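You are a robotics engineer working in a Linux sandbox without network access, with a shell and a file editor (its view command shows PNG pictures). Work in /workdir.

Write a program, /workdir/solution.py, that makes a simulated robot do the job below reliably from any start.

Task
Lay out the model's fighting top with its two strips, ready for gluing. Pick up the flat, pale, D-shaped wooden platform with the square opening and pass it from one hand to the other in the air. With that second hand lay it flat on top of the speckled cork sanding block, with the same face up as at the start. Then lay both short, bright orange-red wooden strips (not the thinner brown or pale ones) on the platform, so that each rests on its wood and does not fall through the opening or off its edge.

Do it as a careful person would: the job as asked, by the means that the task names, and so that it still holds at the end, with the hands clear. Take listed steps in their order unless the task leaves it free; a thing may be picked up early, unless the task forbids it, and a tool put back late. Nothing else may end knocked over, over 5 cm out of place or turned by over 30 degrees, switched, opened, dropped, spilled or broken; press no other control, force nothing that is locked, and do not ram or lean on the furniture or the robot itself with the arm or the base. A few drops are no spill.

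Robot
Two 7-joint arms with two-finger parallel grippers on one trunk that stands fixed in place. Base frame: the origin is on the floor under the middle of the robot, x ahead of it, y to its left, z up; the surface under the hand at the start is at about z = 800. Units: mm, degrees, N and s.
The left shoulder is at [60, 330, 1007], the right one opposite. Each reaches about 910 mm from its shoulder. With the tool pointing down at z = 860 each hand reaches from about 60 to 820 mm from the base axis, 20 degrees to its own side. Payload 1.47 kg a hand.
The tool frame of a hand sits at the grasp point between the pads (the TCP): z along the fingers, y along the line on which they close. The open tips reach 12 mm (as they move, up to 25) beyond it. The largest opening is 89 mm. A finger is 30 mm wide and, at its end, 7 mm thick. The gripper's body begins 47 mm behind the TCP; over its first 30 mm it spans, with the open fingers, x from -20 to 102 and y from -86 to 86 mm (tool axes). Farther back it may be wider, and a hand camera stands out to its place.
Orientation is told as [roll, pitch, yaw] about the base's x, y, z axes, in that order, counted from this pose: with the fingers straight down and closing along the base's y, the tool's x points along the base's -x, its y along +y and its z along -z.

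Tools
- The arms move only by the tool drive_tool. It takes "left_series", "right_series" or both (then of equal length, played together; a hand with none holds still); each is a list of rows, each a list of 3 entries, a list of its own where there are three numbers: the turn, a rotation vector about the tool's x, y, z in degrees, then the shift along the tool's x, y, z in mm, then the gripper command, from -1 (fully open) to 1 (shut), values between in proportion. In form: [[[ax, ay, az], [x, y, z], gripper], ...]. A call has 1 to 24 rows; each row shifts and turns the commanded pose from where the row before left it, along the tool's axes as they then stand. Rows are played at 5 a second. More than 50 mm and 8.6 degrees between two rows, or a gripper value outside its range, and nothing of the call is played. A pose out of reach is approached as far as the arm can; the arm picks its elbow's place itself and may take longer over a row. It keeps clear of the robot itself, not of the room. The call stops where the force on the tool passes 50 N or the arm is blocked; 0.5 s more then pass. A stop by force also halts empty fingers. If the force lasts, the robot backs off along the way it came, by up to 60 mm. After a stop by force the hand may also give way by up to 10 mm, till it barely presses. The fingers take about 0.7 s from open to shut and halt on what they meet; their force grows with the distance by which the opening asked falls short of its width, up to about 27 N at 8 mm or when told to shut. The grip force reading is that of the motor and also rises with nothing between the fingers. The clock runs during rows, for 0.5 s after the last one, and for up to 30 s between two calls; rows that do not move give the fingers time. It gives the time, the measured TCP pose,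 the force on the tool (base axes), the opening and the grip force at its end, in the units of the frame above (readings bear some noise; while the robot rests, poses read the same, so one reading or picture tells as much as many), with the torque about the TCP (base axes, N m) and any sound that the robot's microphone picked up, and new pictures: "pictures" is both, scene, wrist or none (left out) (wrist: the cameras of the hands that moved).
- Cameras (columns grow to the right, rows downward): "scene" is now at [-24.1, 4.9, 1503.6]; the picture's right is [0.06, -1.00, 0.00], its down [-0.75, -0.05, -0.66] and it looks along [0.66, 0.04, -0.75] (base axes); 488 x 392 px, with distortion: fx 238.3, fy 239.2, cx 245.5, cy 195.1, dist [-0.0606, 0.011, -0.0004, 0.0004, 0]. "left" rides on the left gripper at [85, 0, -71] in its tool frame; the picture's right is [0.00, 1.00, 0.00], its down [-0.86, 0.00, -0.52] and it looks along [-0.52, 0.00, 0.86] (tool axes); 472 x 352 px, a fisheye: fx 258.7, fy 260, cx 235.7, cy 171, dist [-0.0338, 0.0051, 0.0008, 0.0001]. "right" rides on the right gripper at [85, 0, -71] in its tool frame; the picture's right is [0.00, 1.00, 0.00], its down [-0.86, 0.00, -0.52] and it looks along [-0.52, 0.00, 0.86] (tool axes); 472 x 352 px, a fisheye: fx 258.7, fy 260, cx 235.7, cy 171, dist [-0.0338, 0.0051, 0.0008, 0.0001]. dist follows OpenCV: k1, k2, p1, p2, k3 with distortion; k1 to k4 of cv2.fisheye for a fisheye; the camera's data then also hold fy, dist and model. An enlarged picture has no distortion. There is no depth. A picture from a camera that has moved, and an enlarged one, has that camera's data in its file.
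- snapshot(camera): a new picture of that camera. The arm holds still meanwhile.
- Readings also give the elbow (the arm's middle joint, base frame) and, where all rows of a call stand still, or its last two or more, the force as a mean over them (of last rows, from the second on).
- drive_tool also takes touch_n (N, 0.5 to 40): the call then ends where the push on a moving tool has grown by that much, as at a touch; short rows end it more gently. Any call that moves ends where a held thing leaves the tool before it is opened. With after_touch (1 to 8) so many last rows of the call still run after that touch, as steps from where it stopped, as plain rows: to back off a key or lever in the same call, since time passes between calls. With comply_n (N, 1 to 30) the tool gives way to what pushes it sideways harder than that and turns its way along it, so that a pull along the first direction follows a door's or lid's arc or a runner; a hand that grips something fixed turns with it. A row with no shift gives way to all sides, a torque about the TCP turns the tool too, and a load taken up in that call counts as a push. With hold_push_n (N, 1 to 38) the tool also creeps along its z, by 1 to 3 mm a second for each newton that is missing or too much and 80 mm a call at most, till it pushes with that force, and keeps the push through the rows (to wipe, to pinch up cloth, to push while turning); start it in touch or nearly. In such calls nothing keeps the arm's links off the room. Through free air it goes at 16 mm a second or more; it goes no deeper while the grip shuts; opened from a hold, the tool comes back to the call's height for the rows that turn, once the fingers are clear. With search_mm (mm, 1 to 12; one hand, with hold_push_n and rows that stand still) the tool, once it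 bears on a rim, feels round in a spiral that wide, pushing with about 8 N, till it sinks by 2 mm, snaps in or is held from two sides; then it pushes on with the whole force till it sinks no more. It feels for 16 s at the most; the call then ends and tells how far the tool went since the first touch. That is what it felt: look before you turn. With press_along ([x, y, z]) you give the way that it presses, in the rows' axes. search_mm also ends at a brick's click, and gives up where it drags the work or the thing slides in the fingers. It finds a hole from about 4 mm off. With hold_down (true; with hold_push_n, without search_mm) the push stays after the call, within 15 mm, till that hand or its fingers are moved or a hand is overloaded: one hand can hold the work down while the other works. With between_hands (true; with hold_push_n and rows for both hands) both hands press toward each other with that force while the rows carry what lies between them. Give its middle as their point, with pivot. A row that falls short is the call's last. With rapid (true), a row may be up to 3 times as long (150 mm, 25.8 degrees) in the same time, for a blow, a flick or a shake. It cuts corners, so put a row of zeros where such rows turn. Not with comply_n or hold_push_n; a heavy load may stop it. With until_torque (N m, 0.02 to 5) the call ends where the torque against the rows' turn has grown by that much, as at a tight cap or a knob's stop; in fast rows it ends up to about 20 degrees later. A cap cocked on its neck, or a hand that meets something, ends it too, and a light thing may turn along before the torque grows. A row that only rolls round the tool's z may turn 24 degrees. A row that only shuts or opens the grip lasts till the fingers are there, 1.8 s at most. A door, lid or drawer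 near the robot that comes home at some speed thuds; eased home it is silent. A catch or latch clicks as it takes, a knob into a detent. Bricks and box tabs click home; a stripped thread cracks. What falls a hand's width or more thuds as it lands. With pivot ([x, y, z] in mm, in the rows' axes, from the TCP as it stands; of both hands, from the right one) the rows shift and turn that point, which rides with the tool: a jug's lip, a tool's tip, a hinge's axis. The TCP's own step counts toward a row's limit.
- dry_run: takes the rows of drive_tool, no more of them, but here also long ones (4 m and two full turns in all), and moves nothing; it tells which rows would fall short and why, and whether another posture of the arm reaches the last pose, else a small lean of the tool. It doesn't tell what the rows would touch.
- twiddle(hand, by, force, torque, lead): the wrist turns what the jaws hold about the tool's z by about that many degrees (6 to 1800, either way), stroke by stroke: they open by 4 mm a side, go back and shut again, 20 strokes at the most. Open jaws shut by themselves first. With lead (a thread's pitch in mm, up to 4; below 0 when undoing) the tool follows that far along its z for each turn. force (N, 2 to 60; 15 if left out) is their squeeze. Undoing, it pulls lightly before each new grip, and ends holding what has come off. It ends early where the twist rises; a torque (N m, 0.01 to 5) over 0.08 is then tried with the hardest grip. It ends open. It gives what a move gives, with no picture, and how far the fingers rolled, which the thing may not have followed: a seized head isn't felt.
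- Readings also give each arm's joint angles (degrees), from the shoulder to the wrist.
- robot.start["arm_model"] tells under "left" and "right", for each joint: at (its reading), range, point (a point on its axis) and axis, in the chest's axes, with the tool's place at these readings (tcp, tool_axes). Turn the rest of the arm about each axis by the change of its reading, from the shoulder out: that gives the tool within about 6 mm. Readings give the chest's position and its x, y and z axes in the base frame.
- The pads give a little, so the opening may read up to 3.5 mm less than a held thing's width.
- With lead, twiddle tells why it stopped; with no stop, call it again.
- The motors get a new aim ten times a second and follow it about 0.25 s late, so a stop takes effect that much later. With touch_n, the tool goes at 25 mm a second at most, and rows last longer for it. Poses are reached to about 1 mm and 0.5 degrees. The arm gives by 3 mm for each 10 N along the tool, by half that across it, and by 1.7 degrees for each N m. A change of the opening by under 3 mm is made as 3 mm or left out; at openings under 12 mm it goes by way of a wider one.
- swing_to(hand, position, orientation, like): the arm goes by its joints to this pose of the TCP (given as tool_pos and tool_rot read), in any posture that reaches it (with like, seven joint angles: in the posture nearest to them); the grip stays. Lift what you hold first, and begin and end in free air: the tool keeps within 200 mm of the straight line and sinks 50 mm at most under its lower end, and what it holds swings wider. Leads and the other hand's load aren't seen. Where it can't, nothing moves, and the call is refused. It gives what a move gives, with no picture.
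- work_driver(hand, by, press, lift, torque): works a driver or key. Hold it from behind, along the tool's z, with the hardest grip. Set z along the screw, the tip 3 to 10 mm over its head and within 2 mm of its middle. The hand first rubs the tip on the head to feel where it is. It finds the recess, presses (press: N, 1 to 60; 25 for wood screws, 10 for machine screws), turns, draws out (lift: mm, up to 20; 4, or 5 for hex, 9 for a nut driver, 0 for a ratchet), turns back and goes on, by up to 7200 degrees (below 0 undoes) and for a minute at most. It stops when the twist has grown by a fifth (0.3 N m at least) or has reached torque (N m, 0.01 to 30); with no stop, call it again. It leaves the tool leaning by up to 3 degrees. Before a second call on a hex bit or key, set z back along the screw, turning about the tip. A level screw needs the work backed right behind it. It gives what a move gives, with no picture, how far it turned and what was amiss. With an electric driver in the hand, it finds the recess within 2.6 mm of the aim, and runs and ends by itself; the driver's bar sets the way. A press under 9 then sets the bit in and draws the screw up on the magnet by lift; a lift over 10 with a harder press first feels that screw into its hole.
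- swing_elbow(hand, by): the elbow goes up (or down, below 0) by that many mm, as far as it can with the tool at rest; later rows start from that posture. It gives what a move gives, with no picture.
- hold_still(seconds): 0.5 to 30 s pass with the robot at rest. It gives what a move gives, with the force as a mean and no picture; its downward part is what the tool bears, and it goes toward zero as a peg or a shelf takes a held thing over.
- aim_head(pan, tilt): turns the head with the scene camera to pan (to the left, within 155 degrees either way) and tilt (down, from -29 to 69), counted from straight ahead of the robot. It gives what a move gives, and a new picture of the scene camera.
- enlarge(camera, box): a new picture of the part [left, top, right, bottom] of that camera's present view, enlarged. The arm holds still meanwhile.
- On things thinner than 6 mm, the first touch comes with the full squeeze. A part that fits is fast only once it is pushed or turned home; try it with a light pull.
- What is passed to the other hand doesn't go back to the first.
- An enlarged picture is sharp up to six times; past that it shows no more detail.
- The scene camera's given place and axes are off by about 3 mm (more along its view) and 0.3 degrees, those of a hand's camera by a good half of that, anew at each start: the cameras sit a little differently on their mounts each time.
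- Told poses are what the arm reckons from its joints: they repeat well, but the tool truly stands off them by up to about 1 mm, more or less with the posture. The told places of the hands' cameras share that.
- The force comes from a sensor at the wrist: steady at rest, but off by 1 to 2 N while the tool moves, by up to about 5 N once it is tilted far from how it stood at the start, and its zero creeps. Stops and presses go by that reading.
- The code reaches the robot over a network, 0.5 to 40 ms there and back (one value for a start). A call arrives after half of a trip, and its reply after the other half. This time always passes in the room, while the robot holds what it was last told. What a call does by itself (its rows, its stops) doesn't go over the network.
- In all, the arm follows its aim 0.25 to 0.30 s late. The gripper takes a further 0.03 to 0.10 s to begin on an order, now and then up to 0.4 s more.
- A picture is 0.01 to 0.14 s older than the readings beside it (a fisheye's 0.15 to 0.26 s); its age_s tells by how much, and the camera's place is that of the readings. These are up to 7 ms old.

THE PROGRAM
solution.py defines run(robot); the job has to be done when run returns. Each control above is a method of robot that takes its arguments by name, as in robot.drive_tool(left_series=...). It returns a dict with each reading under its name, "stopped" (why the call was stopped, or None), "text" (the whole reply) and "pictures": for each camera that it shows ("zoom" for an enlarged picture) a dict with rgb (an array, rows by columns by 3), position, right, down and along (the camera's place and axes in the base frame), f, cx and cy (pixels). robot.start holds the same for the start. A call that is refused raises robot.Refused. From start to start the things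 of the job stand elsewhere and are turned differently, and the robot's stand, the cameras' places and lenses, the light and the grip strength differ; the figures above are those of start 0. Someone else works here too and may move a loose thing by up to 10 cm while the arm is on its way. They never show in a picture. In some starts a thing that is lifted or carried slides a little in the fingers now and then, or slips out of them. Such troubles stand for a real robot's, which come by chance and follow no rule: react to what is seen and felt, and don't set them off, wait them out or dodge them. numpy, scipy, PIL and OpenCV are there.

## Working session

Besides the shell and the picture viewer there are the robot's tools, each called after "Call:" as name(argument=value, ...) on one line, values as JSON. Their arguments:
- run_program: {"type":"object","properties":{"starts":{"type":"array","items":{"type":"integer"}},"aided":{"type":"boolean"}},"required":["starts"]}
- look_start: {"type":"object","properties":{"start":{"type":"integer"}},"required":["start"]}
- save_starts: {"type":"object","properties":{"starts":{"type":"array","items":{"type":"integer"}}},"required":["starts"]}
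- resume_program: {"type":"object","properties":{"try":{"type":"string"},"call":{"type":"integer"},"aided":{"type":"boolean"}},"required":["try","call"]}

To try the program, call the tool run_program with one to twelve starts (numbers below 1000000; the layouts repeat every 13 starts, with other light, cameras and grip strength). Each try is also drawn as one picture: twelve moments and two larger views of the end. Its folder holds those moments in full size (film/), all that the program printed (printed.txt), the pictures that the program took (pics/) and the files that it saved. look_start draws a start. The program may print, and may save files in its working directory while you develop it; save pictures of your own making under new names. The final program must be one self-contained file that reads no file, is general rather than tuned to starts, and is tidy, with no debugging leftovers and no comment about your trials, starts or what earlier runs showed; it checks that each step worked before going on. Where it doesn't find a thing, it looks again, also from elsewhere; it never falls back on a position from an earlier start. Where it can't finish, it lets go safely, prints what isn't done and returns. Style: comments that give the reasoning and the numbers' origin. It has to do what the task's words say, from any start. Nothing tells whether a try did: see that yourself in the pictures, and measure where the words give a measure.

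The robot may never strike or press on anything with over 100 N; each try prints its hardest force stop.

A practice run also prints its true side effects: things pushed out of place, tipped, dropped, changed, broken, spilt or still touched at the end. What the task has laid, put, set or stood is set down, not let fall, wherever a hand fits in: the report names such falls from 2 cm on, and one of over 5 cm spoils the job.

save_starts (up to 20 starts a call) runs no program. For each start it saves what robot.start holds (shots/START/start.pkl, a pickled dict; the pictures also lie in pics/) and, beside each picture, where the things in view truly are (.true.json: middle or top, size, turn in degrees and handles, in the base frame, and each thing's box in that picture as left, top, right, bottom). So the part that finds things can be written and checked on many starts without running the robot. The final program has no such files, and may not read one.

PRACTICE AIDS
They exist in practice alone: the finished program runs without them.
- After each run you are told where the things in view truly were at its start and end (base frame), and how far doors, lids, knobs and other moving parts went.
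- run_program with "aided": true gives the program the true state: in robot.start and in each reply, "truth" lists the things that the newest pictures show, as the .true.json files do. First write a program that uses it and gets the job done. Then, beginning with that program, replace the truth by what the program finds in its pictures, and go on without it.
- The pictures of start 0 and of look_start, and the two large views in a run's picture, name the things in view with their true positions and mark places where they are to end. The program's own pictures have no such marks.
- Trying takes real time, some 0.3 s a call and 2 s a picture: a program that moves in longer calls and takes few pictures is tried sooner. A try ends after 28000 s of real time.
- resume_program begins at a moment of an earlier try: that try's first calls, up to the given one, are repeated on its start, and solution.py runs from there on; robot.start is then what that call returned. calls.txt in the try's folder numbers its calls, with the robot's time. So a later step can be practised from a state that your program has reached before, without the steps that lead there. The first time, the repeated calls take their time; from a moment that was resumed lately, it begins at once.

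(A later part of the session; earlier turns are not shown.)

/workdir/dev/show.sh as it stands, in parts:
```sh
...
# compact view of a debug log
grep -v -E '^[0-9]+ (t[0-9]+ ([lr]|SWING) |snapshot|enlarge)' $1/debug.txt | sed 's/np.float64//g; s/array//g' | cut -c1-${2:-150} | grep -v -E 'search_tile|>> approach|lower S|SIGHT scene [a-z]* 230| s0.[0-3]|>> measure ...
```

```bash
cd /workdir; sed 's/np.float64//g; s/array//g' runs/018_start6/debug.txt | head -60 | cut -c1-160; grep -B8 -A3 'out of reach' runs/018_start8/debug.txt runs/018_start3/debug.txt -h | sed 's/np.float64//g; s/array//g'| cut -c1-200
```

```text
>> pass_platform
>> size_up_block
1 t4 SWING left p [ 196.8  706.1 1089.8] q [-80 -31   8 131   6  59  -5] ez 1283 None
2 t8 SWING right p [ 196.9 -705.6 1089.8] q [-81 -31   8 132   6  59  -5] ez 1284 None
>> search 
3 snapshot {'camera': 'scene'}
>> search_tile scene  [648.6  41.9 800. ]
4 enlarge {'camera': 'scene', 'box': [198, 195, 296, 270]}
   SIGHT scene platform 230 [738.8 102.5 804.5] 276.1 s0.68 err [ 7.8  5.5 -2. ] 2.1 tilt 0
   SIGHT scene platform 230 [679.3 217.2 804.5] 246.1 s0.50 err [-51.7 120.2  -2. ] -27.9 tilt 0
5 enlarge {'camera': 'scene', 'box': [195, 179, 276, 244]}
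   SIGHT scene platform 80 [737.7 102.1 804.5] 273.6 s0.63 err [ 6.7  5.1 -2. ] -0.4 tilt 0
   SIGHT scene platform 80 [709.  136.5 804.5] 177.7 s0.08 err [-22.   39.5  -2. ] -96.3 tilt 0
   SIGHT scene block 230 [ 521.4 -141.5  830. ] 105.8 s0.69 err [-1.6 19.5  0. ] 1.8 tilt 0
   SIGHT scene block 230 [ 496.3 -142.3  830. ] 11.6 s0.54 err [-26.7  18.7   0. ] 87.6 tilt 0
6 enlarge {'camera': 'scene', 'box': [249, 214, 330, 280]}
   SIGHT scene block 105 [ 525.6 -158.1  830. ] 104.2 s0.90 err [2.6 2.9 0. ] 0.2 tilt 0
   SIGHT scene block 105 [ 533.6 -180.7  830. ] -0.6 s0.41 err [ 10.6 -19.7   0. ] 75.4 tilt 0
      blob [ 716.3 -139.7  804.5] 52.3 x 4.6 red 0.64 light 4.5
   SIGHT scene strip 230 [ 716.3 -139.7  804.5] 114.2 s0.64 err [ 6.3  3.3 -2. ] 1.2 tilt 0
7 enlarge {'camera': 'scene', 'box': [244, 184, 325, 250]}
      blob [ 715.9 -140.   804.5] 53.8 x 4.8 red 0.70 light 4.5
   SIGHT scene strip 65 [ 715.9 -140.   804.5] 114.4 s0.70 err [ 5.9  3.  -2. ] 1.4 tilt 0
>> search_tile scene  [968.   62.6 800. ]
8 enlarge {'camera': 'scene', 'box': [205, 154, 287, 220]}
   SIGHT scene platform 230 [1012.3  143.7  804.5] 181.9 s0.55 err [281.3  46.7  -2. ] -92.1 tilt 0
9 enlarge {'camera': 'scene', 'box': [192, 148, 274, 213]}
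   SIGHT scene platform 80 [1013.   148.2  804.5] 181.0 s0.64 err [282.   51.2  -2. ] -93.0 tilt 0
   SIGHT scene platform 80 [972.8 161.9 804.5] 180.0 s0.50 err [241.8  64.9  -2. ] -94.0 tilt 0
>> search_tile scene  [329.3  21.3 800. ]
10 enlarge {'camera': 'scene', 'box': [182, 241, 313, 375]}
      blob [472.6 224.9 804.5] 53.0 x 5.6 red 0.66 light 4.4
   SIGHT scene strip 230 [472.6 224.9 804.5] 79.2 s0.66 err [1.6 3.9 1. ] 0.2 tilt 0
11 enlarge {'camera': 'scene', 'box': [158, 223, 240, 288]}
      blob [472.5 224.4 804.5] 53.8 x 5.6 red 0.75 light 4.4
   SIGHT scene strip 65 [472.5 224.4 804.5] 79.7 s0.75 err [1.5 3.4 1. ] 0.7 tilt 0
>> search_tile scene  [ 669.3 -277.4  800. ]
12 enlarge {'camera': 'scene', 'box': [265, 195, 365, 269]}
>> search_tile scene  [628.  361.3 800. ]
13 enlarge {'camera': 'scene', 'box': [126, 195, 227, 269]}
   SIGHT scene platform 230 [679.9 217.2 804.5] 245.1 s0.52 err [-51.1 120.2  -2. ] -28.9 tilt 0
>> search_tile scene  [308.7 340.6 800. ]
14 enlarge {'camera': 'scene', 'box': [85, 241, 221, 373]}
>> search_tile scene  [ 988.6 -256.7  800. ]
15 enlarge {'camera': 'scene', 'box': [260, 154, 341, 220]}
   SIGHT scene platform 230 [1026.2  -57.3  804.5] 87.5 s0.51 err [ 295.2 -154.3   -2. ] 173.5 tilt 0
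>> search_tile scene  [ 350. -298.  800.]
16 enlarge {'camera': 'scene', 'box': [272, 241, 409, 373]}
>> search_tile scene  [947.3 381.9 800. ]
17 enlarge {'camera': 'scene', 'box': [151, 155, 232, 220]}
>> search_tile scene  [ 10.    0.6 800. ]
18 enlarge {'camera': 'scene', 'box': [147, 321, 347, 392]}
>> search_tile scene  [ 689.9 -596.7  800. ]
19 enlarge {'camera': 'scene', 'box': [332, 195, 435, 268]}
>> search_tile scene  [607.3 680.6 800. ]
20 enlarge {'camera': 'scene', 'box': [58, 195, 161, 268]}
>> search_tile scene  [-10.7 320.  800. ]
21 enlarge {'camera': 'scene', 'box': [0, 320, 209, 392]}
>> search_tile scene  [288. 660. 800.]
22 enlarge {'camera': 'scene', 'box': [0, 240, 137, 368]}
>> search_tile scene  [607.5 987.4 800. ]
27 enlarge {'camera': 'scene', 'box': [0, 191, 90, 266]}
>> search_tile scene  [287.8 973.5 800. ]
28 enlarge {'camera': 'scene', 'box': [0, 237, 47, 375]}
>> search_tile scene  [ 371.6 -944.7  800. ]
29 enlarge {'camera': 'scene', 'box': [444, 237, 488, 375]}
>> approach 
31 t78 l 24 p [409.5 -47.2 928.8] r [  0.  30. 133.] q [-41 -45  82 133  76  43 -51] ez 1217 w 88.8 F [ 0.1  0.5 -0.2] 
PRINT Trying again: the left hand didn't arrive (out of reach).
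>> back_off
32 t80 l 6 p [368.9  -2.8 989.8] r [ -0.  30. 133.] q [-24 -52  61 140  67  53 -46] ez 1206 w 88.8 F [-0.1  0.5 -0.3] 
33 t83 SWING left p [ 198.1  705.4 1089.5] q [-81 -31   8 132   6  59  -5] ez 1284 None
--
      blob [ 832.8 -203.1  804.5] 50.5 x 4.7 red 0.65 light 4.4
   SIGHT scene strip 230 [ 832.8 -203.1  804.5] -150.3 s0.65 err [-4.2  4.9 -2. ] 0.7 tilt 0
234 enlarge {'camera': 'scene', 'box': [197, 81, 278, 146]}
      blob [ 832.1 -203.3  804.5] 52.3 x 5.0 red 0.70 light 4.4
   SIGHT scene strip 65 [ 832.1 -203.3  804.5] -150.3 s0.70 err [-4.9  4.7 -2. ] 0.7 tilt 0
>> reach_for ('strip', ([ 832.1, -203.3,  804.5]), -150.3) 
>> approach 
236 t470 r 24 p [ 828.9 -209.9  884.1] r [   0.   45. -151.] q [-24  55  42  82 -33  13  -9] ez 1138 w 88.9 F [ 0.  -1.   0.3] 
PRINT Trying again: the right hand didn't arrive (out of reach).
>> back_off
237 t472 r 7 p [ 791.4 -230.7  926.4] r [   0.   45. -151.] q [-34  46  47  94 -31  12  -9] ez 1183 w 88.9 F [ 0.  -1.   0.1] 
238 t474 r 6 p [ 694.6 -244.3  990.5] r [   0.   45. -151.] q [-59  29  68 117 -24  11 -11] ez 1252 w 88.9 F [ 0.  -0.9  0.2] 
```

```bash
cd /workdir && ls dev dev/src runs | head -80 && wc -l dev/src/*.py && cat dev/build.sh && cat dev/src/a_base.py dev/src/b_arm.py
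```

```text
dev:
build.sh
kin.py
lib0.py
m1.png
mont.py
off.py
pic.py
pr.sh
show.sh
src
src_v1

dev/src:
a_base.py
b_arm.py
c_eyes.py
c_truth.py
c_vision.py
d_job.py
z_debug.py

runs:
002_start1
003_start1
004_start10
005_start10
006_start10
007_start10
007_start23
007_start3
008_start1
009_start1
012_start10
012_start2
013_start2
014_start1
014_start12
014_start4
014_start9
015_start4
016_start12
017_start0
017_start3
017_start5
018_start11
018_start3
018_start5
018_start6
018_start7
018_start8
  120 dev/src/a_base.py
  196 dev/src/b_arm.py
  181 dev/src/c_eyes.py
   62 dev/src/c_truth.py
  205 dev/src/c_vision.py
  364 dev/src/d_job.py
   67 dev/src/z_debug.py
 1195 total
cd /workdir/dev/src; cat a_base.py b_arm.py c_vision.py c_eyes.py d_job.py $1 > /workdir/solution.py; python3 -m py_compile /workdir/solution.py && wc -l /workdir/solution.py
"""Lay out a model's fighting top on the cork block, with its two strips on it.

Units are mm, degrees and N; places are in the robot's base frame.
"""
import itertools
import math
from dataclasses import dataclass, replace

import cv2
import numpy as np
from scipy.spatial.transform import Rotation

UP = np.array([0.0, 0.0, 1.0])
BENCH = 800.0
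WIDE_OPEN = 89.0
THIN = 3.0
SIZE = {"platform": (56.6, 73.7, THIN), "block": (110.0, 62.0, 30.0), "strip": (54.0, 5.0, THIN)}
COUNT = {"platform": 1, "block": 1, "strip": 2}
PERIOD = {"platform": 360, "block": 180, "strip": 180}


class Trouble(Exception):
    """A step didn't work; looking again and repeating it may."""


class Unfinished(Exception):
    """The job can't be finished."""


def sin(degrees):
    return math.sin(math.radians(degrees))


def cos(degrees):
    return math.cos(math.radians(degrees))


def wrap(degrees, period=360.0):
    return (degrees + period / 2) % period - period / 2


def heading(degrees):
    return np.array([cos(degrees), sin(degrees), 0.0])


def bearing(vector):
    return math.degrees(math.atan2(vector[1], vector[0]))


def apart(a, b):
    """Distance as seen from above."""
    return math.hypot(a[0] - b[0], a[1] - b[1])


def at_height(point, z):
    return np.array([point[0], point[1], z])


def turn_between(axes, other):
    return Rotation.from_matrix(axes.T @ other).as_rotvec(degrees=True)


def corners(xs, ys, zs):
    return np.array(list(itertools.product(xs, ys, zs)), float)


@dataclass(frozen=True, eq=False)
class Thing:
    """Something lying flat: the middle of its top face and the heading of its u axis."""
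    kind: str
    point: np.ndarray
    yaw: float
    score: float = 0.0

    @property
    def axes(self):
        return np.column_stack([heading(self.yaw), heading(self.yaw + 90), UP])

    def local(self, point):
        return (point - self.point) @ self.axes

    def margin(self, point):
        """How far a point lies inside the thing's bounding rectangle, seen from above."""
        return (np.array(SIZE[self.kind][:2]) / 2 - abs(self.local(point)[..., :2])).min(axis=-1)

    def hull(self, slack):
        u, v = np.array(SIZE[self.kind][:2]) / 2 + slack
        outline = corners((-u, u), (-v, v), (0,))
        if self.kind == "platform":
            outline = corners((u, -8), (-v, v), (0,)).tolist() + corners((-u,), (-18, 18), (0,)).tolist() \
                + corners((8 - u,), (4 - v, v - 4), (0,)).tolist()
        top = self.point + outline @ self.axes.T
        return np.vstack([top + UP, top - UP * SIZE[self.kind][2]])


@dataclass(frozen=True, eq=False)
class Stance:
    """A tool pose whose fingers close level. They lean by `lean` from straight down
    toward the heading `yaw`, with the hand's camera on the upper side."""
    point: np.ndarray
    yaw: float
    lean: float

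    @property
    def axes(self):
        x = cos(self.lean) * heading(self.yaw) + sin(self.lean) * UP
        z = sin(self.lean) * heading(self.yaw) - cos(self.lean) * UP
        return np.column_stack([x, np.cross(z, x), z])

    def shifted(self, shift):
        return replace(self, point=self.point + shift)

    def behind(self, by):
        return self.shifted(-by * self.axes[:, 2])


def toe(opening):
    """The fingers' lowest corner, in tool axes. The fingers swing on 55 mm links, so
    their tips stand 12 mm beyond the TCP when open and 25 mm when nearly shut."""
    return np.array([-15.0, 0.0, math.sqrt(55 ** 2 - (opening / 2 - 9) ** 2) - 29.7])


class Rig:
    """The robot, with its latest readings."""

    def __init__(self, robot):
        self.robot = robot
        self.now = dict(robot.start)

    def call(self, name, **arguments):
        try:
            reply = getattr(self.robot, name)(**arguments)
        except self.robot.Refused as refusal:
            raise Trouble(f"{name} was refused: {refusal}") from refusal
        self.now.update(reply)
        return reply


class Arm:
    TRAVEL = BENCH + 95
    STEP, TURN = 42.0, 7.5

    def __init__(self, rig, side):
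        self.rig, self.side = rig, side
        self.outward = 1 if side == "left" else -1
        self.shoulder = np.array(rig.now["chest position"]) + [60, 330 * self.outward, 0]
        self.asked = WIDE_OPEN
        self.hold = None

    def read(self, name):
        return np.array(self.rig.now[f"{self.side}_{name}"], float)

    def pose(self):
        turned = Rotation.from_euler("xyz", self.read("tool_rot"), degrees=True)
        return self.read("tool_pos"), turned.as_matrix() @ np.diag([-1.0, 1.0, -1.0])

    def stance(self):
        point, axes = self.pose()
        radial = bearing(point - self.shoulder)
        yaw = radial + wrap(bearing(axes[:, 1]) + 90 - radial)
        return Stance(point, yaw, math.degrees(math.atan2(axes[2, 0], -axes[2, 2])))

    def load(self):
        """Where the held thing is, going by the grip."""
        stance = self.stance()
        return Thing(self.hold.kind, stance.point + stance.axes @ self.hold.offset,
                     stance.yaw - self.hold.turn)

    def parts(self):
        """Corner points of the fingers and of the gripper's body, as its camera sees them."""
        (point, axes), opening = self.pose(), float(self.read("width"))
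        parts = [corners((-17, 17), side * (opening / 2 + np.array([-1, 11])), (-45, toe(opening)[2] + 2))
                 for side in (1, -1)] + [corners((-20, 45), (-86, 86), (-47,))]
        return [point + part @ axes.T for part in parts]

    def twist(self, stance):
        return wrap(stance.yaw - bearing(stance.point - self.shoulder))

    def stretch(self, stance):
        x, y, z = stance.axes.T @ (self.shoulder - stance.point)
        return math.hypot(math.hypot(x, y) - 76, z + 247)

    def strain(self, stance):
        stretch = self.stretch(stance)
        if stretch > 644:
            return math.inf
        return (max(0, stretch - 560) / 40) ** 2 + (max(0, 235 - stretch) / 40) ** 2 \
            + (max(0, abs(self.twist(stance)) - 60) / 30) ** 2

    def around(self, direction, radius, z):
        return at_height(self.shoulder + radius * heading(direction), z)

    def poses(self, stances, step, turn):
        here, poses = self.stance(), []
        for there in stances:
            yaw = bearing(there.point - self.shoulder) + self.twist(there)
            count = math.ceil(max(np.linalg.norm(there.point - here.point) / step,
                                  math.hypot(yaw - here.yaw, there.lean - here.lean) / turn, 1))
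            for part in np.arange(1, count + 1) / count:
                poses.append(Stance(here.point + part * (there.point - here.point),
                                    here.yaw + part * (yaw - here.yaw),
                                    here.lean + part * (there.lean - here.lean)))
            here = poses[-1]
        return poses

    def rows(self, poses):
        (point, axes), rows = self.pose(), []
        for pose in poses:
            rows.append([turn_between(axes, pose.axes).tolist(),
                         (axes.T @ (pose.point - point)).tolist(), self.command()])
            point, axes = pose.point, pose.axes
        return rows

    def command(self):
        return 1 - 2 * self.asked / WIDE_OPEN

    def play(self, rows, rest=2, **options):
        rows = rows + [[[0, 0, 0], [0, 0, 0], self.command()]] * rest
        return self.rig.call("drive_tool", **{f"{self.side}_series": rows}, **options)["stopped"]

    def can(self, stances):
        poses = self.poses(stances, 250, 35)
        if len(poses) > 24:
            return False
        reply = self.rig.call("dry_run", **{f"{self.side}_series": self.rows(poses)})
        return "every row is in reach" in reply["text"]

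    def follow(self, stances, step=STEP, **options):
        poses = self.poses(stances, step, self.TURN)
        for first in range(0, len(poses), 22):
            part = poses[first:first + 22]
            stopped = self.play(self.rows(part), **options)
            if stopped and "left the tool" in stopped and not self.hold:
                return self.follow(stances, step, **options)
            self.check_hold()
            point, axes = self.pose()
            if stopped or np.linalg.norm(point - part[-1].point) > 4 \
                    or np.linalg.norm(turn_between(axes, part[-1].axes)) > 1:
                raise Trouble(f"the {self.side} hand didn't arrive ({stopped or 'out of reach'})")

    def check_hold(self):
        if self.hold and self.read("width") < self.asked + 1.5:
            kind, self.hold = self.hold.kind, None
            raise Trouble(f"the {kind} left the {self.side} hand")

    def routes(self, goal):
        here = self.stance()
        if apart(here.point, goal.point) < 20 and abs(wrap(goal.yaw - here.yaw)) < 15:
            yield [goal]
        start, end = (replace(s, point=at_height(s.point, max(s.point[2], self.TRAVEL)))
                      for s in (here, goal))
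        yield [start, end, goal]
        middle = (start.point + end.point) / 2
        radius = np.clip(apart(middle, self.shoulder), 400, 520)
        easy = self.around(bearing(middle - self.shoulder), radius, middle[2])
        yield [start, replace(start, point=easy), replace(end, point=easy), end, goal]
        if not self.hold:
            easy = at_height(easy, max(easy[2], BENCH + 200))
            yield [start, Stance(easy, start.yaw, 0), Stance(easy, end.yaw, 0), end, goal]

    def route(self, goal, *then):
        return next((route for route in self.routes(goal) if self.can(route + list(then))), None)

    def go(self, goal):
        route = self.route(goal)
        if route is None:
            raise Trouble(f"the {self.side} hand finds no way")
        self.follow(route)

    def set_jaws(self, opening):
        if opening != self.asked:
            self.asked = opening
            self.play([], rest=1)

    def swing(self, goal):
        here = self.stance()
        if here.point[2] < BENCH + 170:
            radial = here.point - self.shoulder
            clear = self.around(bearing(radial), np.clip(apart(radial, (0, 0)) - 60, 300, 640), BENCH + 190)
            self.follow([here.shifted(UP * max(0, self.TRAVEL - here.point[2])), replace(here, point=clear)])
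        radial = bearing(goal.point - self.shoulder)
        like = [-self.outward * radial, -45, 0, 135, 0, 65, self.outward * self.twist(goal)]
        angles = Rotation.from_matrix(goal.axes @ np.diag([-1, 1, -1])).as_euler("xyz", degrees=True)
        stopped = self.rig.call("swing_to", hand=self.side, position=goal.point.tolist(),
                                orientation=angles.tolist(), like=like)["stopped"]
        if stopped:
            raise Trouble(f"the {self.side} hand didn't arrive ({stopped})")

    def park(self, direction=70):
        direction *= self.outward
        goal = Stance(self.around(direction, 400, BENCH + 290), direction, 20)
        if np.linalg.norm(self.pose()[0] - goal.point) > 10:
            try:
                self.swing(goal)
            except Trouble:
                self.go(goal)

    def lower(self, goal, margin=6.0):
        """Down toward `goal` till something bears. Returns how far above `goal` that was."""
        self.play(self.rows(self.poses([goal.shifted(UP * margin)], 5, self.TURN)), touch_n=5)
        height = margin
        for _ in range(4):
            poses = self.poses([goal.shifted(-UP * margin)], 1.2, self.TURN)
            stopped = self.play(self.rows(poses[:24]), rest=0, touch_n=2)
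            self.play([])
            self.check_hold()
            before, height = height, self.pose()[0][2] - goal.point[2]
            if height < 1.5 or stopped and abs(before - height) < 0.5:
                break
        return height

    def rise(self, by):
        self.follow([self.stance().shifted(UP * by)], step=20)

    def draw_back(self, by):
        self.follow([self.stance().behind(by)], step=15)
```

```bash
cd /workdir && cat dev/src/c_vision.py dev/src/c_eyes.py
```

```text
def trace(half, spacing):
    """Points round an outline that is symmetric about its u axis, given as its half with
    v >= 0, anticlockwise. Rows of u, v and the outward normal."""
    corners = np.array(half + [(u, -v) for u, v in reversed(half) if v], float)
    rows = []
    for a, b in zip(corners, np.roll(corners, -1, axis=0)):
        length = np.linalg.norm(b - a)
        normal = np.array([b[1] - a[1], a[0] - b[0]]) / length
        for along in np.arange(spacing / 2, length, spacing):
            rows.append([*(a + (b - a) * along / length), *normal])
    return np.array(rows)


def pattern(edges, inside=()):
    """What a thing should look like: rows of u, v, three weights for the matcher's three
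    layers, and the height of the wall that shows below an edge where it faces the camera."""
    count = sum(len(points) for points, _ in edges)
    share = 0.5 if inside else 1.0
    rows = [[u, v, share * nu / count, share * nv / count, 0, wall]
            for points, wall in edges for u, v, nu, nv in points]
    return np.array(rows + [[u, v, 0, 0, share / len(inside), 0] for u, v in inside])


DECK = [(25.9, 34.4), (-6, 34.4), (-13, 33.1), (-17.3, 31), (-19.7, 28.4), (-22.8, 24),
        (-24.8, 13.7), (-25.9, 0)]
OPENING = [(14.1, 15.6), (-14.3, 15.6), (-14.3, 3.75), (-18.3, 3.75)]
PATTERN = {
    "platform": pattern([(trace(DECK, 1.5), -1), (trace(OPENING, 1.5) * [1, 1, -1, -1], 0)]),
    "block": pattern([(trace([(55, 31), (-55, 31)], 2), SIZE["block"][2])],
                     [(u, v) for u in range(-48, 49, 6) for v in range(-24, 25, 6)]),
}


def blur(image, sigma):
    return cv2.GaussianBlur(image, (0, 0), sigma)


def shrink(mask, cells):
    return cv2.erode(mask, np.ones((2 * round(cells) + 1,) * 2))


def lookup(image, pixels):
    """Interpolated values at an array (rows by columns by 2) of pixel places; 0 outside."""
    return cv2.remap(image, pixels.astype(np.float32), None, cv2.INTER_LINEAR)


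def best_fit(score, spread):
    """Cross-entropy search for the parameters, near zero, that maximise `score`."""
    dice = np.random.default_rng(0)
    best, spread = np.zeros(len(spread)), np.array(spread, float)
    for _ in range(20):
        trials = best + spread * dice.standard_normal((300, len(best)))
        elite = trials[np.argsort(-score(trials))[:24]]
        best, spread = elite.mean(axis=0), 0.4 * spread + 0.7 * elite.std(axis=0)
    return best


class View:
    def __init__(self, picture):
        self.lens = picture
        self.rgb = np.asarray(picture["rgb"], np.float32)
        self.eye = np.array(picture["position"], float)
        self.axes = np.column_stack([picture[name] for name in ("right", "down", "along")])
        self.size = np.array(self.rgb.shape[1::-1])

    def project(self, points):
        x, y, z = np.moveaxis((points - self.eye) @ self.axes, -1, 0)
        lens, radius = self.lens, np.hypot(x, y) + 1e-9
        slope = radius / np.maximum(z, 1e-3)
        if lens.get("model") == "fisheye":
            slope = np.arctan2(radius, z)
            slope = slope * np.polyval([*lens["dist"][::-1], 1], slope ** 2)
        elif "dist" in lens:
            k1, k2, _, _, k3 = lens["dist"]
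            slope = slope * np.polyval([k3, k2, k1, 1], np.minimum(slope, 2) ** 2)
        return np.stack([lens["cx"] + lens["f"] * slope * x / radius,
                         lens["cy"] + lens.get("fy", lens["f"]) * slope * y / radius], axis=-1)

    def along_ray(self, points, z):
        """Where the lines of sight through these points reach the height z."""
        return self.eye + (points - self.eye) * (z - self.eye[2]) / (points[..., 2:] - self.eye[2])

    def shows(self, points):
        pixels = self.project(points)
        return ((pixels > 2) & (pixels < self.size - 3)).all(axis=-1)


class Plan:
    """A view redrawn as a map of the level plane through `centre`, at `mm` per cell."""

    def __init__(self, view, centre, radius, mm):
        self.view, self.centre, self.mm = view, centre, mm
        self.middle = round(radius / mm)
        steps = np.arange(-self.middle, self.middle + 1) * mm
        x, y = np.meshgrid(steps, steps)
        points = centre + np.stack([x, y, 0 * x], axis=-1)
        self.shown = view.shows(points).astype(np.float32)
        colours = blur(lookup(view.rgb, view.project(points)), 0.8)
        red, green, blue = np.moveaxis(np.log(colours + 4), -1, 0)
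        self.red, self.blue, self.light = red - green, blue - green, green

    def place(self, column, row):
        return self.centre + (np.array([column, row, self.middle]) - self.middle) * self.mm

    def cells(self, points):
        return (self.view.along_ray(points, self.centre[2]) - self.centre)[..., :2] / self.mm + self.middle

    def hide(self, points):
        cv2.fillConvexPoly(self.shown, cv2.convexHull(self.cells(points).round().astype(np.int32)), 0)

    def speckle(self):
        dy, dx = np.gradient(blur(self.light, 0.5 / self.mm), self.mm)
        xx, yy, xy = (blur(product, 2 / self.mm) for product in (dx * dx, dy * dy, dx * dy))
        least = np.sqrt(np.maximum((xx + yy) / 2 - np.hypot((xx - yy) / 2, xy), 0))
        return np.clip((least - 0.006) / 0.012, 0, 1) * (blur(self.red, 2 / self.mm) > 0.12)

    def strips(self):
        lit = (self.red + self.light > math.log(45)) & (self.shown > 0)
        count, labels, stats, _ = cv2.connectedComponentsWithStats(((self.red > 0.52) & lit).astype(np.uint8))
        strips = []
        for label in range(1, count):
            if stats[label, cv2.CC_STAT_AREA] * self.mm ** 2 < 100:
                continue
            rows, columns = np.nonzero(labels == label)
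            spreads, axes = np.linalg.eigh(np.cov(columns, rows))
            width, length = np.sqrt(12 * np.maximum(spreads, 0)) * self.mm
            redness = np.percentile(self.red[rows, columns], 70)
            self.blobs = getattr(self, "blobs", []) + [(self.place(columns.mean(), rows.mean()), length, width, redness, np.median(self.light[rows, columns]))]
            if 46 < length < 62 and 3 < width < 10 and redness > 0.58:
                strips.append(Thing("strip", self.place(columns.mean(), rows.mean()),
                                    bearing(axes[:, 1]), redness))
        return strips

    def bare_bench(self):
        tints = np.dstack([self.red, self.blue, 0.35 * self.light])
        contrast = cv2.morphologyEx(tints, cv2.MORPH_GRADIENT, np.ones((5, 5))).max(axis=2)
        wood = (self.red > 0.1) & (contrast < 0.15) & (self.shown > 0)
        return wood & (self.light > np.percentile(self.light * wood, 95) - 0.5)


class Matcher:
    def __init__(self, kind, plan):
        self.kind, self.plan, self.pattern = kind, plan, PATTERN[kind]
        if kind == "platform":
            tint, sigma, step = plan.blue + np.minimum(plan.red, 0), max(1.0, 0.4 / plan.mm), 0.04
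            fill = 0 * tint
        else:
            tint, sigma, step = -plan.blue, 1.5 / plan.mm, 0.05
            fill = 2 * plan.speckle() - 1
        slope = -np.dstack(np.gradient(blur(tint, sigma))[::-1]) * 2.5 * sigma / step
        slope /= np.sqrt(1 + (slope ** 2).sum(axis=2, keepdims=True))
        self.shown = shrink(plan.shown, 1.5 * sigma + 1)
        self.layers = (np.dstack([slope, fill]) * self.shown[..., None]).astype(np.float32)

    def search(self, count=2):
        half = math.ceil(np.hypot(*self.pattern[:, :2].T).max() / self.plan.mm) + 1
        layers = cv2.copyMakeBorder(self.layers, half, half, half, half, cv2.BORDER_CONSTANT)
        best = np.full(self.shown.shape, -1, np.float32)
        yaws = np.zeros_like(best)
        for yaw in range(0, PERIOD[self.kind], 5):
            turn = np.array([[cos(yaw), sin(yaw)], [-sin(yaw), cos(yaw)]])
            columns, rows = np.round(self.pattern[:, :2] @ turn / self.plan.mm + half).astype(int).T
            stencil = np.zeros((2 * half + 1, 2 * half + 1, 3), np.float32)
            np.add.at(stencil, (rows, columns),
                      np.column_stack([self.pattern[:, 2:4] @ turn, self.pattern[:, 4]]))
            score = cv2.matchTemplate(layers, stencil, cv2.TM_CCORR)
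            yaws[score > best] = yaw
            best = np.maximum(best, score)
        things = []
        for _ in range(count):
            column, row = cv2.minMaxLoc(best)[3]
            things.append(Thing(self.kind, self.plan.place(column, row), float(yaws[row, column])))
            cv2.circle(best, (column, row), half // 2, -1, -1)
        return things

    def support(self, points, axes):
        """For poses (n by 3, n by 3 by 3): how well they fit, and the share that is in view."""
        flat = axes[:, :, :2].transpose(0, 2, 1)
        places = points[:, None] + self.pattern[:, :2] @ flat
        weights = self.pattern[:, 2:4] @ flat
        facing = ((self.plan.view.eye - places) * weights).sum(axis=2) > 0
        cells = self.plan.cells(places - (facing * self.pattern[:, 5])[..., None] * axes[:, None, :, 2])
        weights[..., 2] = self.pattern[:, 4]
        return (lookup(self.layers, cells) * weights).sum(axis=(1, 2)), \
            lookup(self.shown, cells) @ np.linalg.norm(self.pattern[:, 2:5], axis=1)

    def fit(self, thing, spread, yaw=0.0, pivot=None):
        """The thing at its best fit, and its pitch there. `spread` tells how far to seek along
        and about axes that head toward `yaw` and pass through `pivot`."""
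        frame = Thing(self.kind, thing.point if pivot is None else pivot, yaw)

        def poses(changes):
            turns = Rotation.from_rotvec(changes[:, 3:] @ frame.axes.T, degrees=True).as_matrix()
            pivots = frame.point + changes[:, :3] @ frame.axes.T
            return pivots + turns @ (thing.point - frame.point), turns @ thing.axes

        change = best_fit(lambda changes: self.support(*poses(changes))[0], spread)
        points, axes = poses(change[None])
        (hits,), (shown,) = self.support(points, axes)
        self.last = (round(float(shown), 2), change.round(1))
        pivot = frame.point + frame.axes @ change[:3]
        point = points[0] - pivot + self.plan.view.along_ray(pivot, frame.point[2])
        return Thing(self.kind, point, thing.yaw + change[5], float(hits / max(shown, 0.33))), change[4]


class Eyes:
    """Finds the things of the job and remembers where those lie that no hand holds."""

    TILE = 230.0
    RADIUS = {"platform": 80.0, "block": 105.0, "strip": 65.0}
    TOP = {"platform": BENCH + 4.5, "block": BENCH + 30, "strip": BENCH + 4.5}
    LIKELY, SURE = 0.55, 0.65

    def __init__(self, rig, arms):
        self.rig, self.arms = rig, arms
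        self.pan, self.tilt = rig.now["head pan, tilt"]
        self.known = []
        self.hint = at_height(650 * heading(self.pan), BENCH)
        self.bench = None

    def all(self, kind):
        return [thing for thing in self.known if thing.kind == kind]

    def missing(self, kind):
        held = sum(arm.hold is not None and arm.hold.kind == kind for arm in self.arms)
        return len(self.all(kind)) + held < COUNT[kind]

    def forget(self, thing):
        """A thing has moved; whatever lay on or under it may have moved too."""
        self.known = [other for other in self.known if apart(other.point, thing.point) > 60]
        self.hint = at_height(thing.point, BENCH)

    def snapshot(self, camera):
        return View(self.rig.call("snapshot", camera=camera)["pictures"][camera])

    def enlarge(self, camera, whole, point, radius):
        ring = whole.project(point + radius * np.array([heading(a) for a in range(0, 360, 30)]))
        low = np.clip(np.minimum(ring.min(axis=0), ring.mean(axis=0) - whole.size / 12), 0, whole.size)
        high = np.clip(np.maximum(ring.max(axis=0), ring.mean(axis=0) + whole.size / 12), 0, whole.size)
        if (high - low).min() < 20 or (high - low > 0.8 * whole.size).any():
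            return whole
        box = [int(edge) for edge in (*low, *high)]
        return View(self.rig.call("enlarge", camera=camera, box=box)["pictures"]["zoom"])

    def plan(self, camera, view, centre, radius, mm):
        plan = Plan(view, centre, radius, mm)
        for arm in self.arms:
            if arm.side == camera:
                for part in arm.parts():
                    plan.hide(part)
        return plan

    def sightings(self, camera, view, kind, centre, radius):
        """Whatever looks like a thing of this kind with its top at the height of `centre`."""
        plan = self.plan(camera, view, centre, radius, max(radius / 190, 1.0 if kind == "block" else 0))
        loads = [arm.load() for arm in self.arms if arm.hold and arm.side == camera]
        for thing in loads + self.all({"block": "platform", "platform": "strip"}.get(kind)):
            plan.hide(thing.hull(1.5))
        if kind == "strip":
            return plan.strips()
        matcher = Matcher(kind, plan)
        spread = [1.5, 1.5, 0.02 * (view.eye - centre)[2], 0, 0, 3] if kind == "platform" \
            else [6, 6, 0, 0, 0, 4]
        return [matcher.fit(guess, spread)[0] for guess in matcher.search()]

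    def confirm(self, camera, view, thing):
        """The thing as a close view shows it, or None if it isn't there."""
        best, seen = -math.inf, None
        for other in self.sightings(camera, view, thing.kind, thing.point, self.RADIUS[thing.kind]):
            turn = wrap(other.yaw - thing.yaw, PERIOD[thing.kind])
            distance = apart(other.point, thing.point)
            merit = other.score - distance / 200 - abs(turn) / 900
            if distance < 35 and (thing.kind == "strip" or other.score > self.SURE) and merit > best:
                best, seen = merit, replace(other, yaw=thing.yaw + turn)
        return seen

    def measure(self, arm, thing, *beside):
        """Look at a known thing, and those beside it, with the camera of a hand that is near."""
        view = self.enlarge(arm.side, self.snapshot(arm.side), thing.point, self.RADIUS[thing.kind])
        seen = [self.confirm(arm.side, view, each) for each in (thing, *beside)]
        self.known = [each for each in self.known if each not in (thing, *beside)]
        for each, found in zip((thing, *beside), seen):
            if not found:
                self.forget(each)
                raise Trouble(f"the {each.kind} isn't where it was")
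        self.known += seen
        if abs(seen[0].yaw - thing.yaw) > 15:
            raise Trouble(f"the {thing.kind} has turned")
        return seen[0]

    def measure_hold(self, arm):
        """The grip as it is now: the thing may have slid along the pads or tipped between them."""
        grip, stance, load = arm.hold, arm.stance(), arm.load()
        view = self.enlarge(arm.side, self.snapshot(arm.side), load.point, 55)
        if grip.kind == "strip":
            strips = Plan(view, load.point, 60, 0.4).strips()
            seen, pitch = next((strip for strip in strips if load.margin(strip.point) > -3), load), 0.0
        else:
            pivot = at_height(stance.point + stance.axes @ toe(grip.width), load.point[2])
            matcher = Matcher("platform", self.plan(arm.side, view, load.point, 60, 0.5))
            fits = [matcher.fit(load, [4, 1.5, 2, 0, tip, 0], stance.yaw, pivot) for tip in (0, 8, 20)]
            dprint('   hold fits', [(round(f[0].score, 2), round(float(f[1]), 1)) for f in fits])
            seen, pitch = max(fits, key=lambda fit: fit[0].score - 0.05 * (fit[1] != 0))
            if seen.score < self.SURE:
                raise Trouble(f"the platform sits askew in the {arm.side} hand")
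        offset = (seen.point - stance.point) @ stance.axes * [1, 0, 1]
        return replace(grip, offset=offset, lean=stance.lean + pitch)

    def cork_shows(self, arm):
        """Whether the opening of the held platform shows cork in all its corners."""
        load = arm.load()
        plan = Plan(self.enlarge(arm.side, self.snapshot(arm.side), load.point, 40), load.point, 25, 0.5)
        places = load.point + corners((-8, 0, 8), (-9, 0, 9), (0,)) @ load.axes.T
        dprint('   cork', lookup(plan.speckle().astype(np.float32), plan.cells(places)[None]).round(2))
        return lookup(plan.speckle().astype(np.float32), plan.cells(places)[None]).min() > 0.7

    def lookouts(self):
        """The cameras to search with, each named once it stands in a new place."""
        free = [arm for arm in self.arms if not arm.hold]
        yield "scene"
        yield from (arm.side for arm in free)
        for turn in (40, -40):
            self.rig.call("aim_head", pan=self.pan + turn, tilt=self.tilt)
            yield "scene"
        self.rig.call("aim_head", pan=self.pan, tilt=self.tilt)
        for arm in free:
            for direction in (25, -15):
                arm.park(direction)
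                yield arm.side
            arm.park()

    def tiles(self, whole):
        """Overlapping patches of the bench in view and in reach, the likeliest first."""
        steps = np.arange(-4, 5) * 320.0
        frame = Thing("block", self.hint, self.pan)
        centres = [centre for centre in frame.point + corners(steps, steps, (0,)) @ frame.axes.T
                   if min(apart(centre, arm.shoulder) for arm in self.arms) < 950
                   and whole.shows(centre + corners((-80, 80), (-80, 80), (0,))).any()]
        return sorted(centres, key=lambda centre: apart(centre, self.hint))

    def settled(self, thing, view):
        """A sighting assumes the bench's height; its line of sight may end on something higher."""
        for base in self.all("platform") + self.all("block"):
            point = view.along_ray(thing.point, base.point[2] + THIN)
            if thing.kind not in (base.kind, "block") and base.margin(point) > 0:
                return replace(thing, point=point)
        return thing

    def search(self, enough):
        """Look for all that is missing till `enough()`. Returns whether that came true."""
        if abs(self.rig.now["head pan, tilt"][0] - self.pan) > 5:
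            self.rig.call("aim_head", pan=self.pan, tilt=self.tilt)
        for count, camera in enumerate(self.lookouts()):
            whole = self.snapshot(camera)
            if count == 0 and not any(arm.hold for arm in self.arms):
                self.bench = Plan(whole, at_height(500 * heading(self.pan), BENCH), 600, 3)
            for centre in self.tiles(whole):
                if any(map(self.missing, COUNT)):
                    self.search_tile(camera, whole, centre)
            if enough():
                return True
        return False

    def search_tile(self, camera, whole, centre):
        view, new = self.enlarge(camera, whole, centre, self.TILE), []
        for kind in filter(self.missing, COUNT):
            for guess in self.sightings(camera, view, kind, at_height(centre, self.TOP[kind]), self.TILE):
                fresh = all(apart(whole.along_ray(guess.point, other.point[2]), other.point) > 25
                            for other in self.all(kind))
                if fresh and self.missing(kind) and guess.score > self.LIKELY:
                    close = self.enlarge(camera, whole, guess.point, self.RADIUS[kind])
                    seen = self.confirm(camera, close, guess)
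                    if seen:
                        new.append(seen)
                        self.known.append(seen)
        for thing in new:
            self.known[self.known.index(thing)] = self.settled(thing, whole)

    def free_spots(self):
        """Places on the bare bench with 75 mm of it all round."""
        clearance = cv2.distanceTransform(self.bench.bare_bench().astype(np.uint8), cv2.DIST_L2, 5)
        rows, columns = np.nonzero(clearance[::10, ::10] * self.bench.mm > 75)
        spots = [self.bench.place(10 * column, 10 * row) for row, column in zip(rows, columns)]
        return [spot for spot in spots if all(thing.margin(spot) < -75 for thing in self.known)]
```

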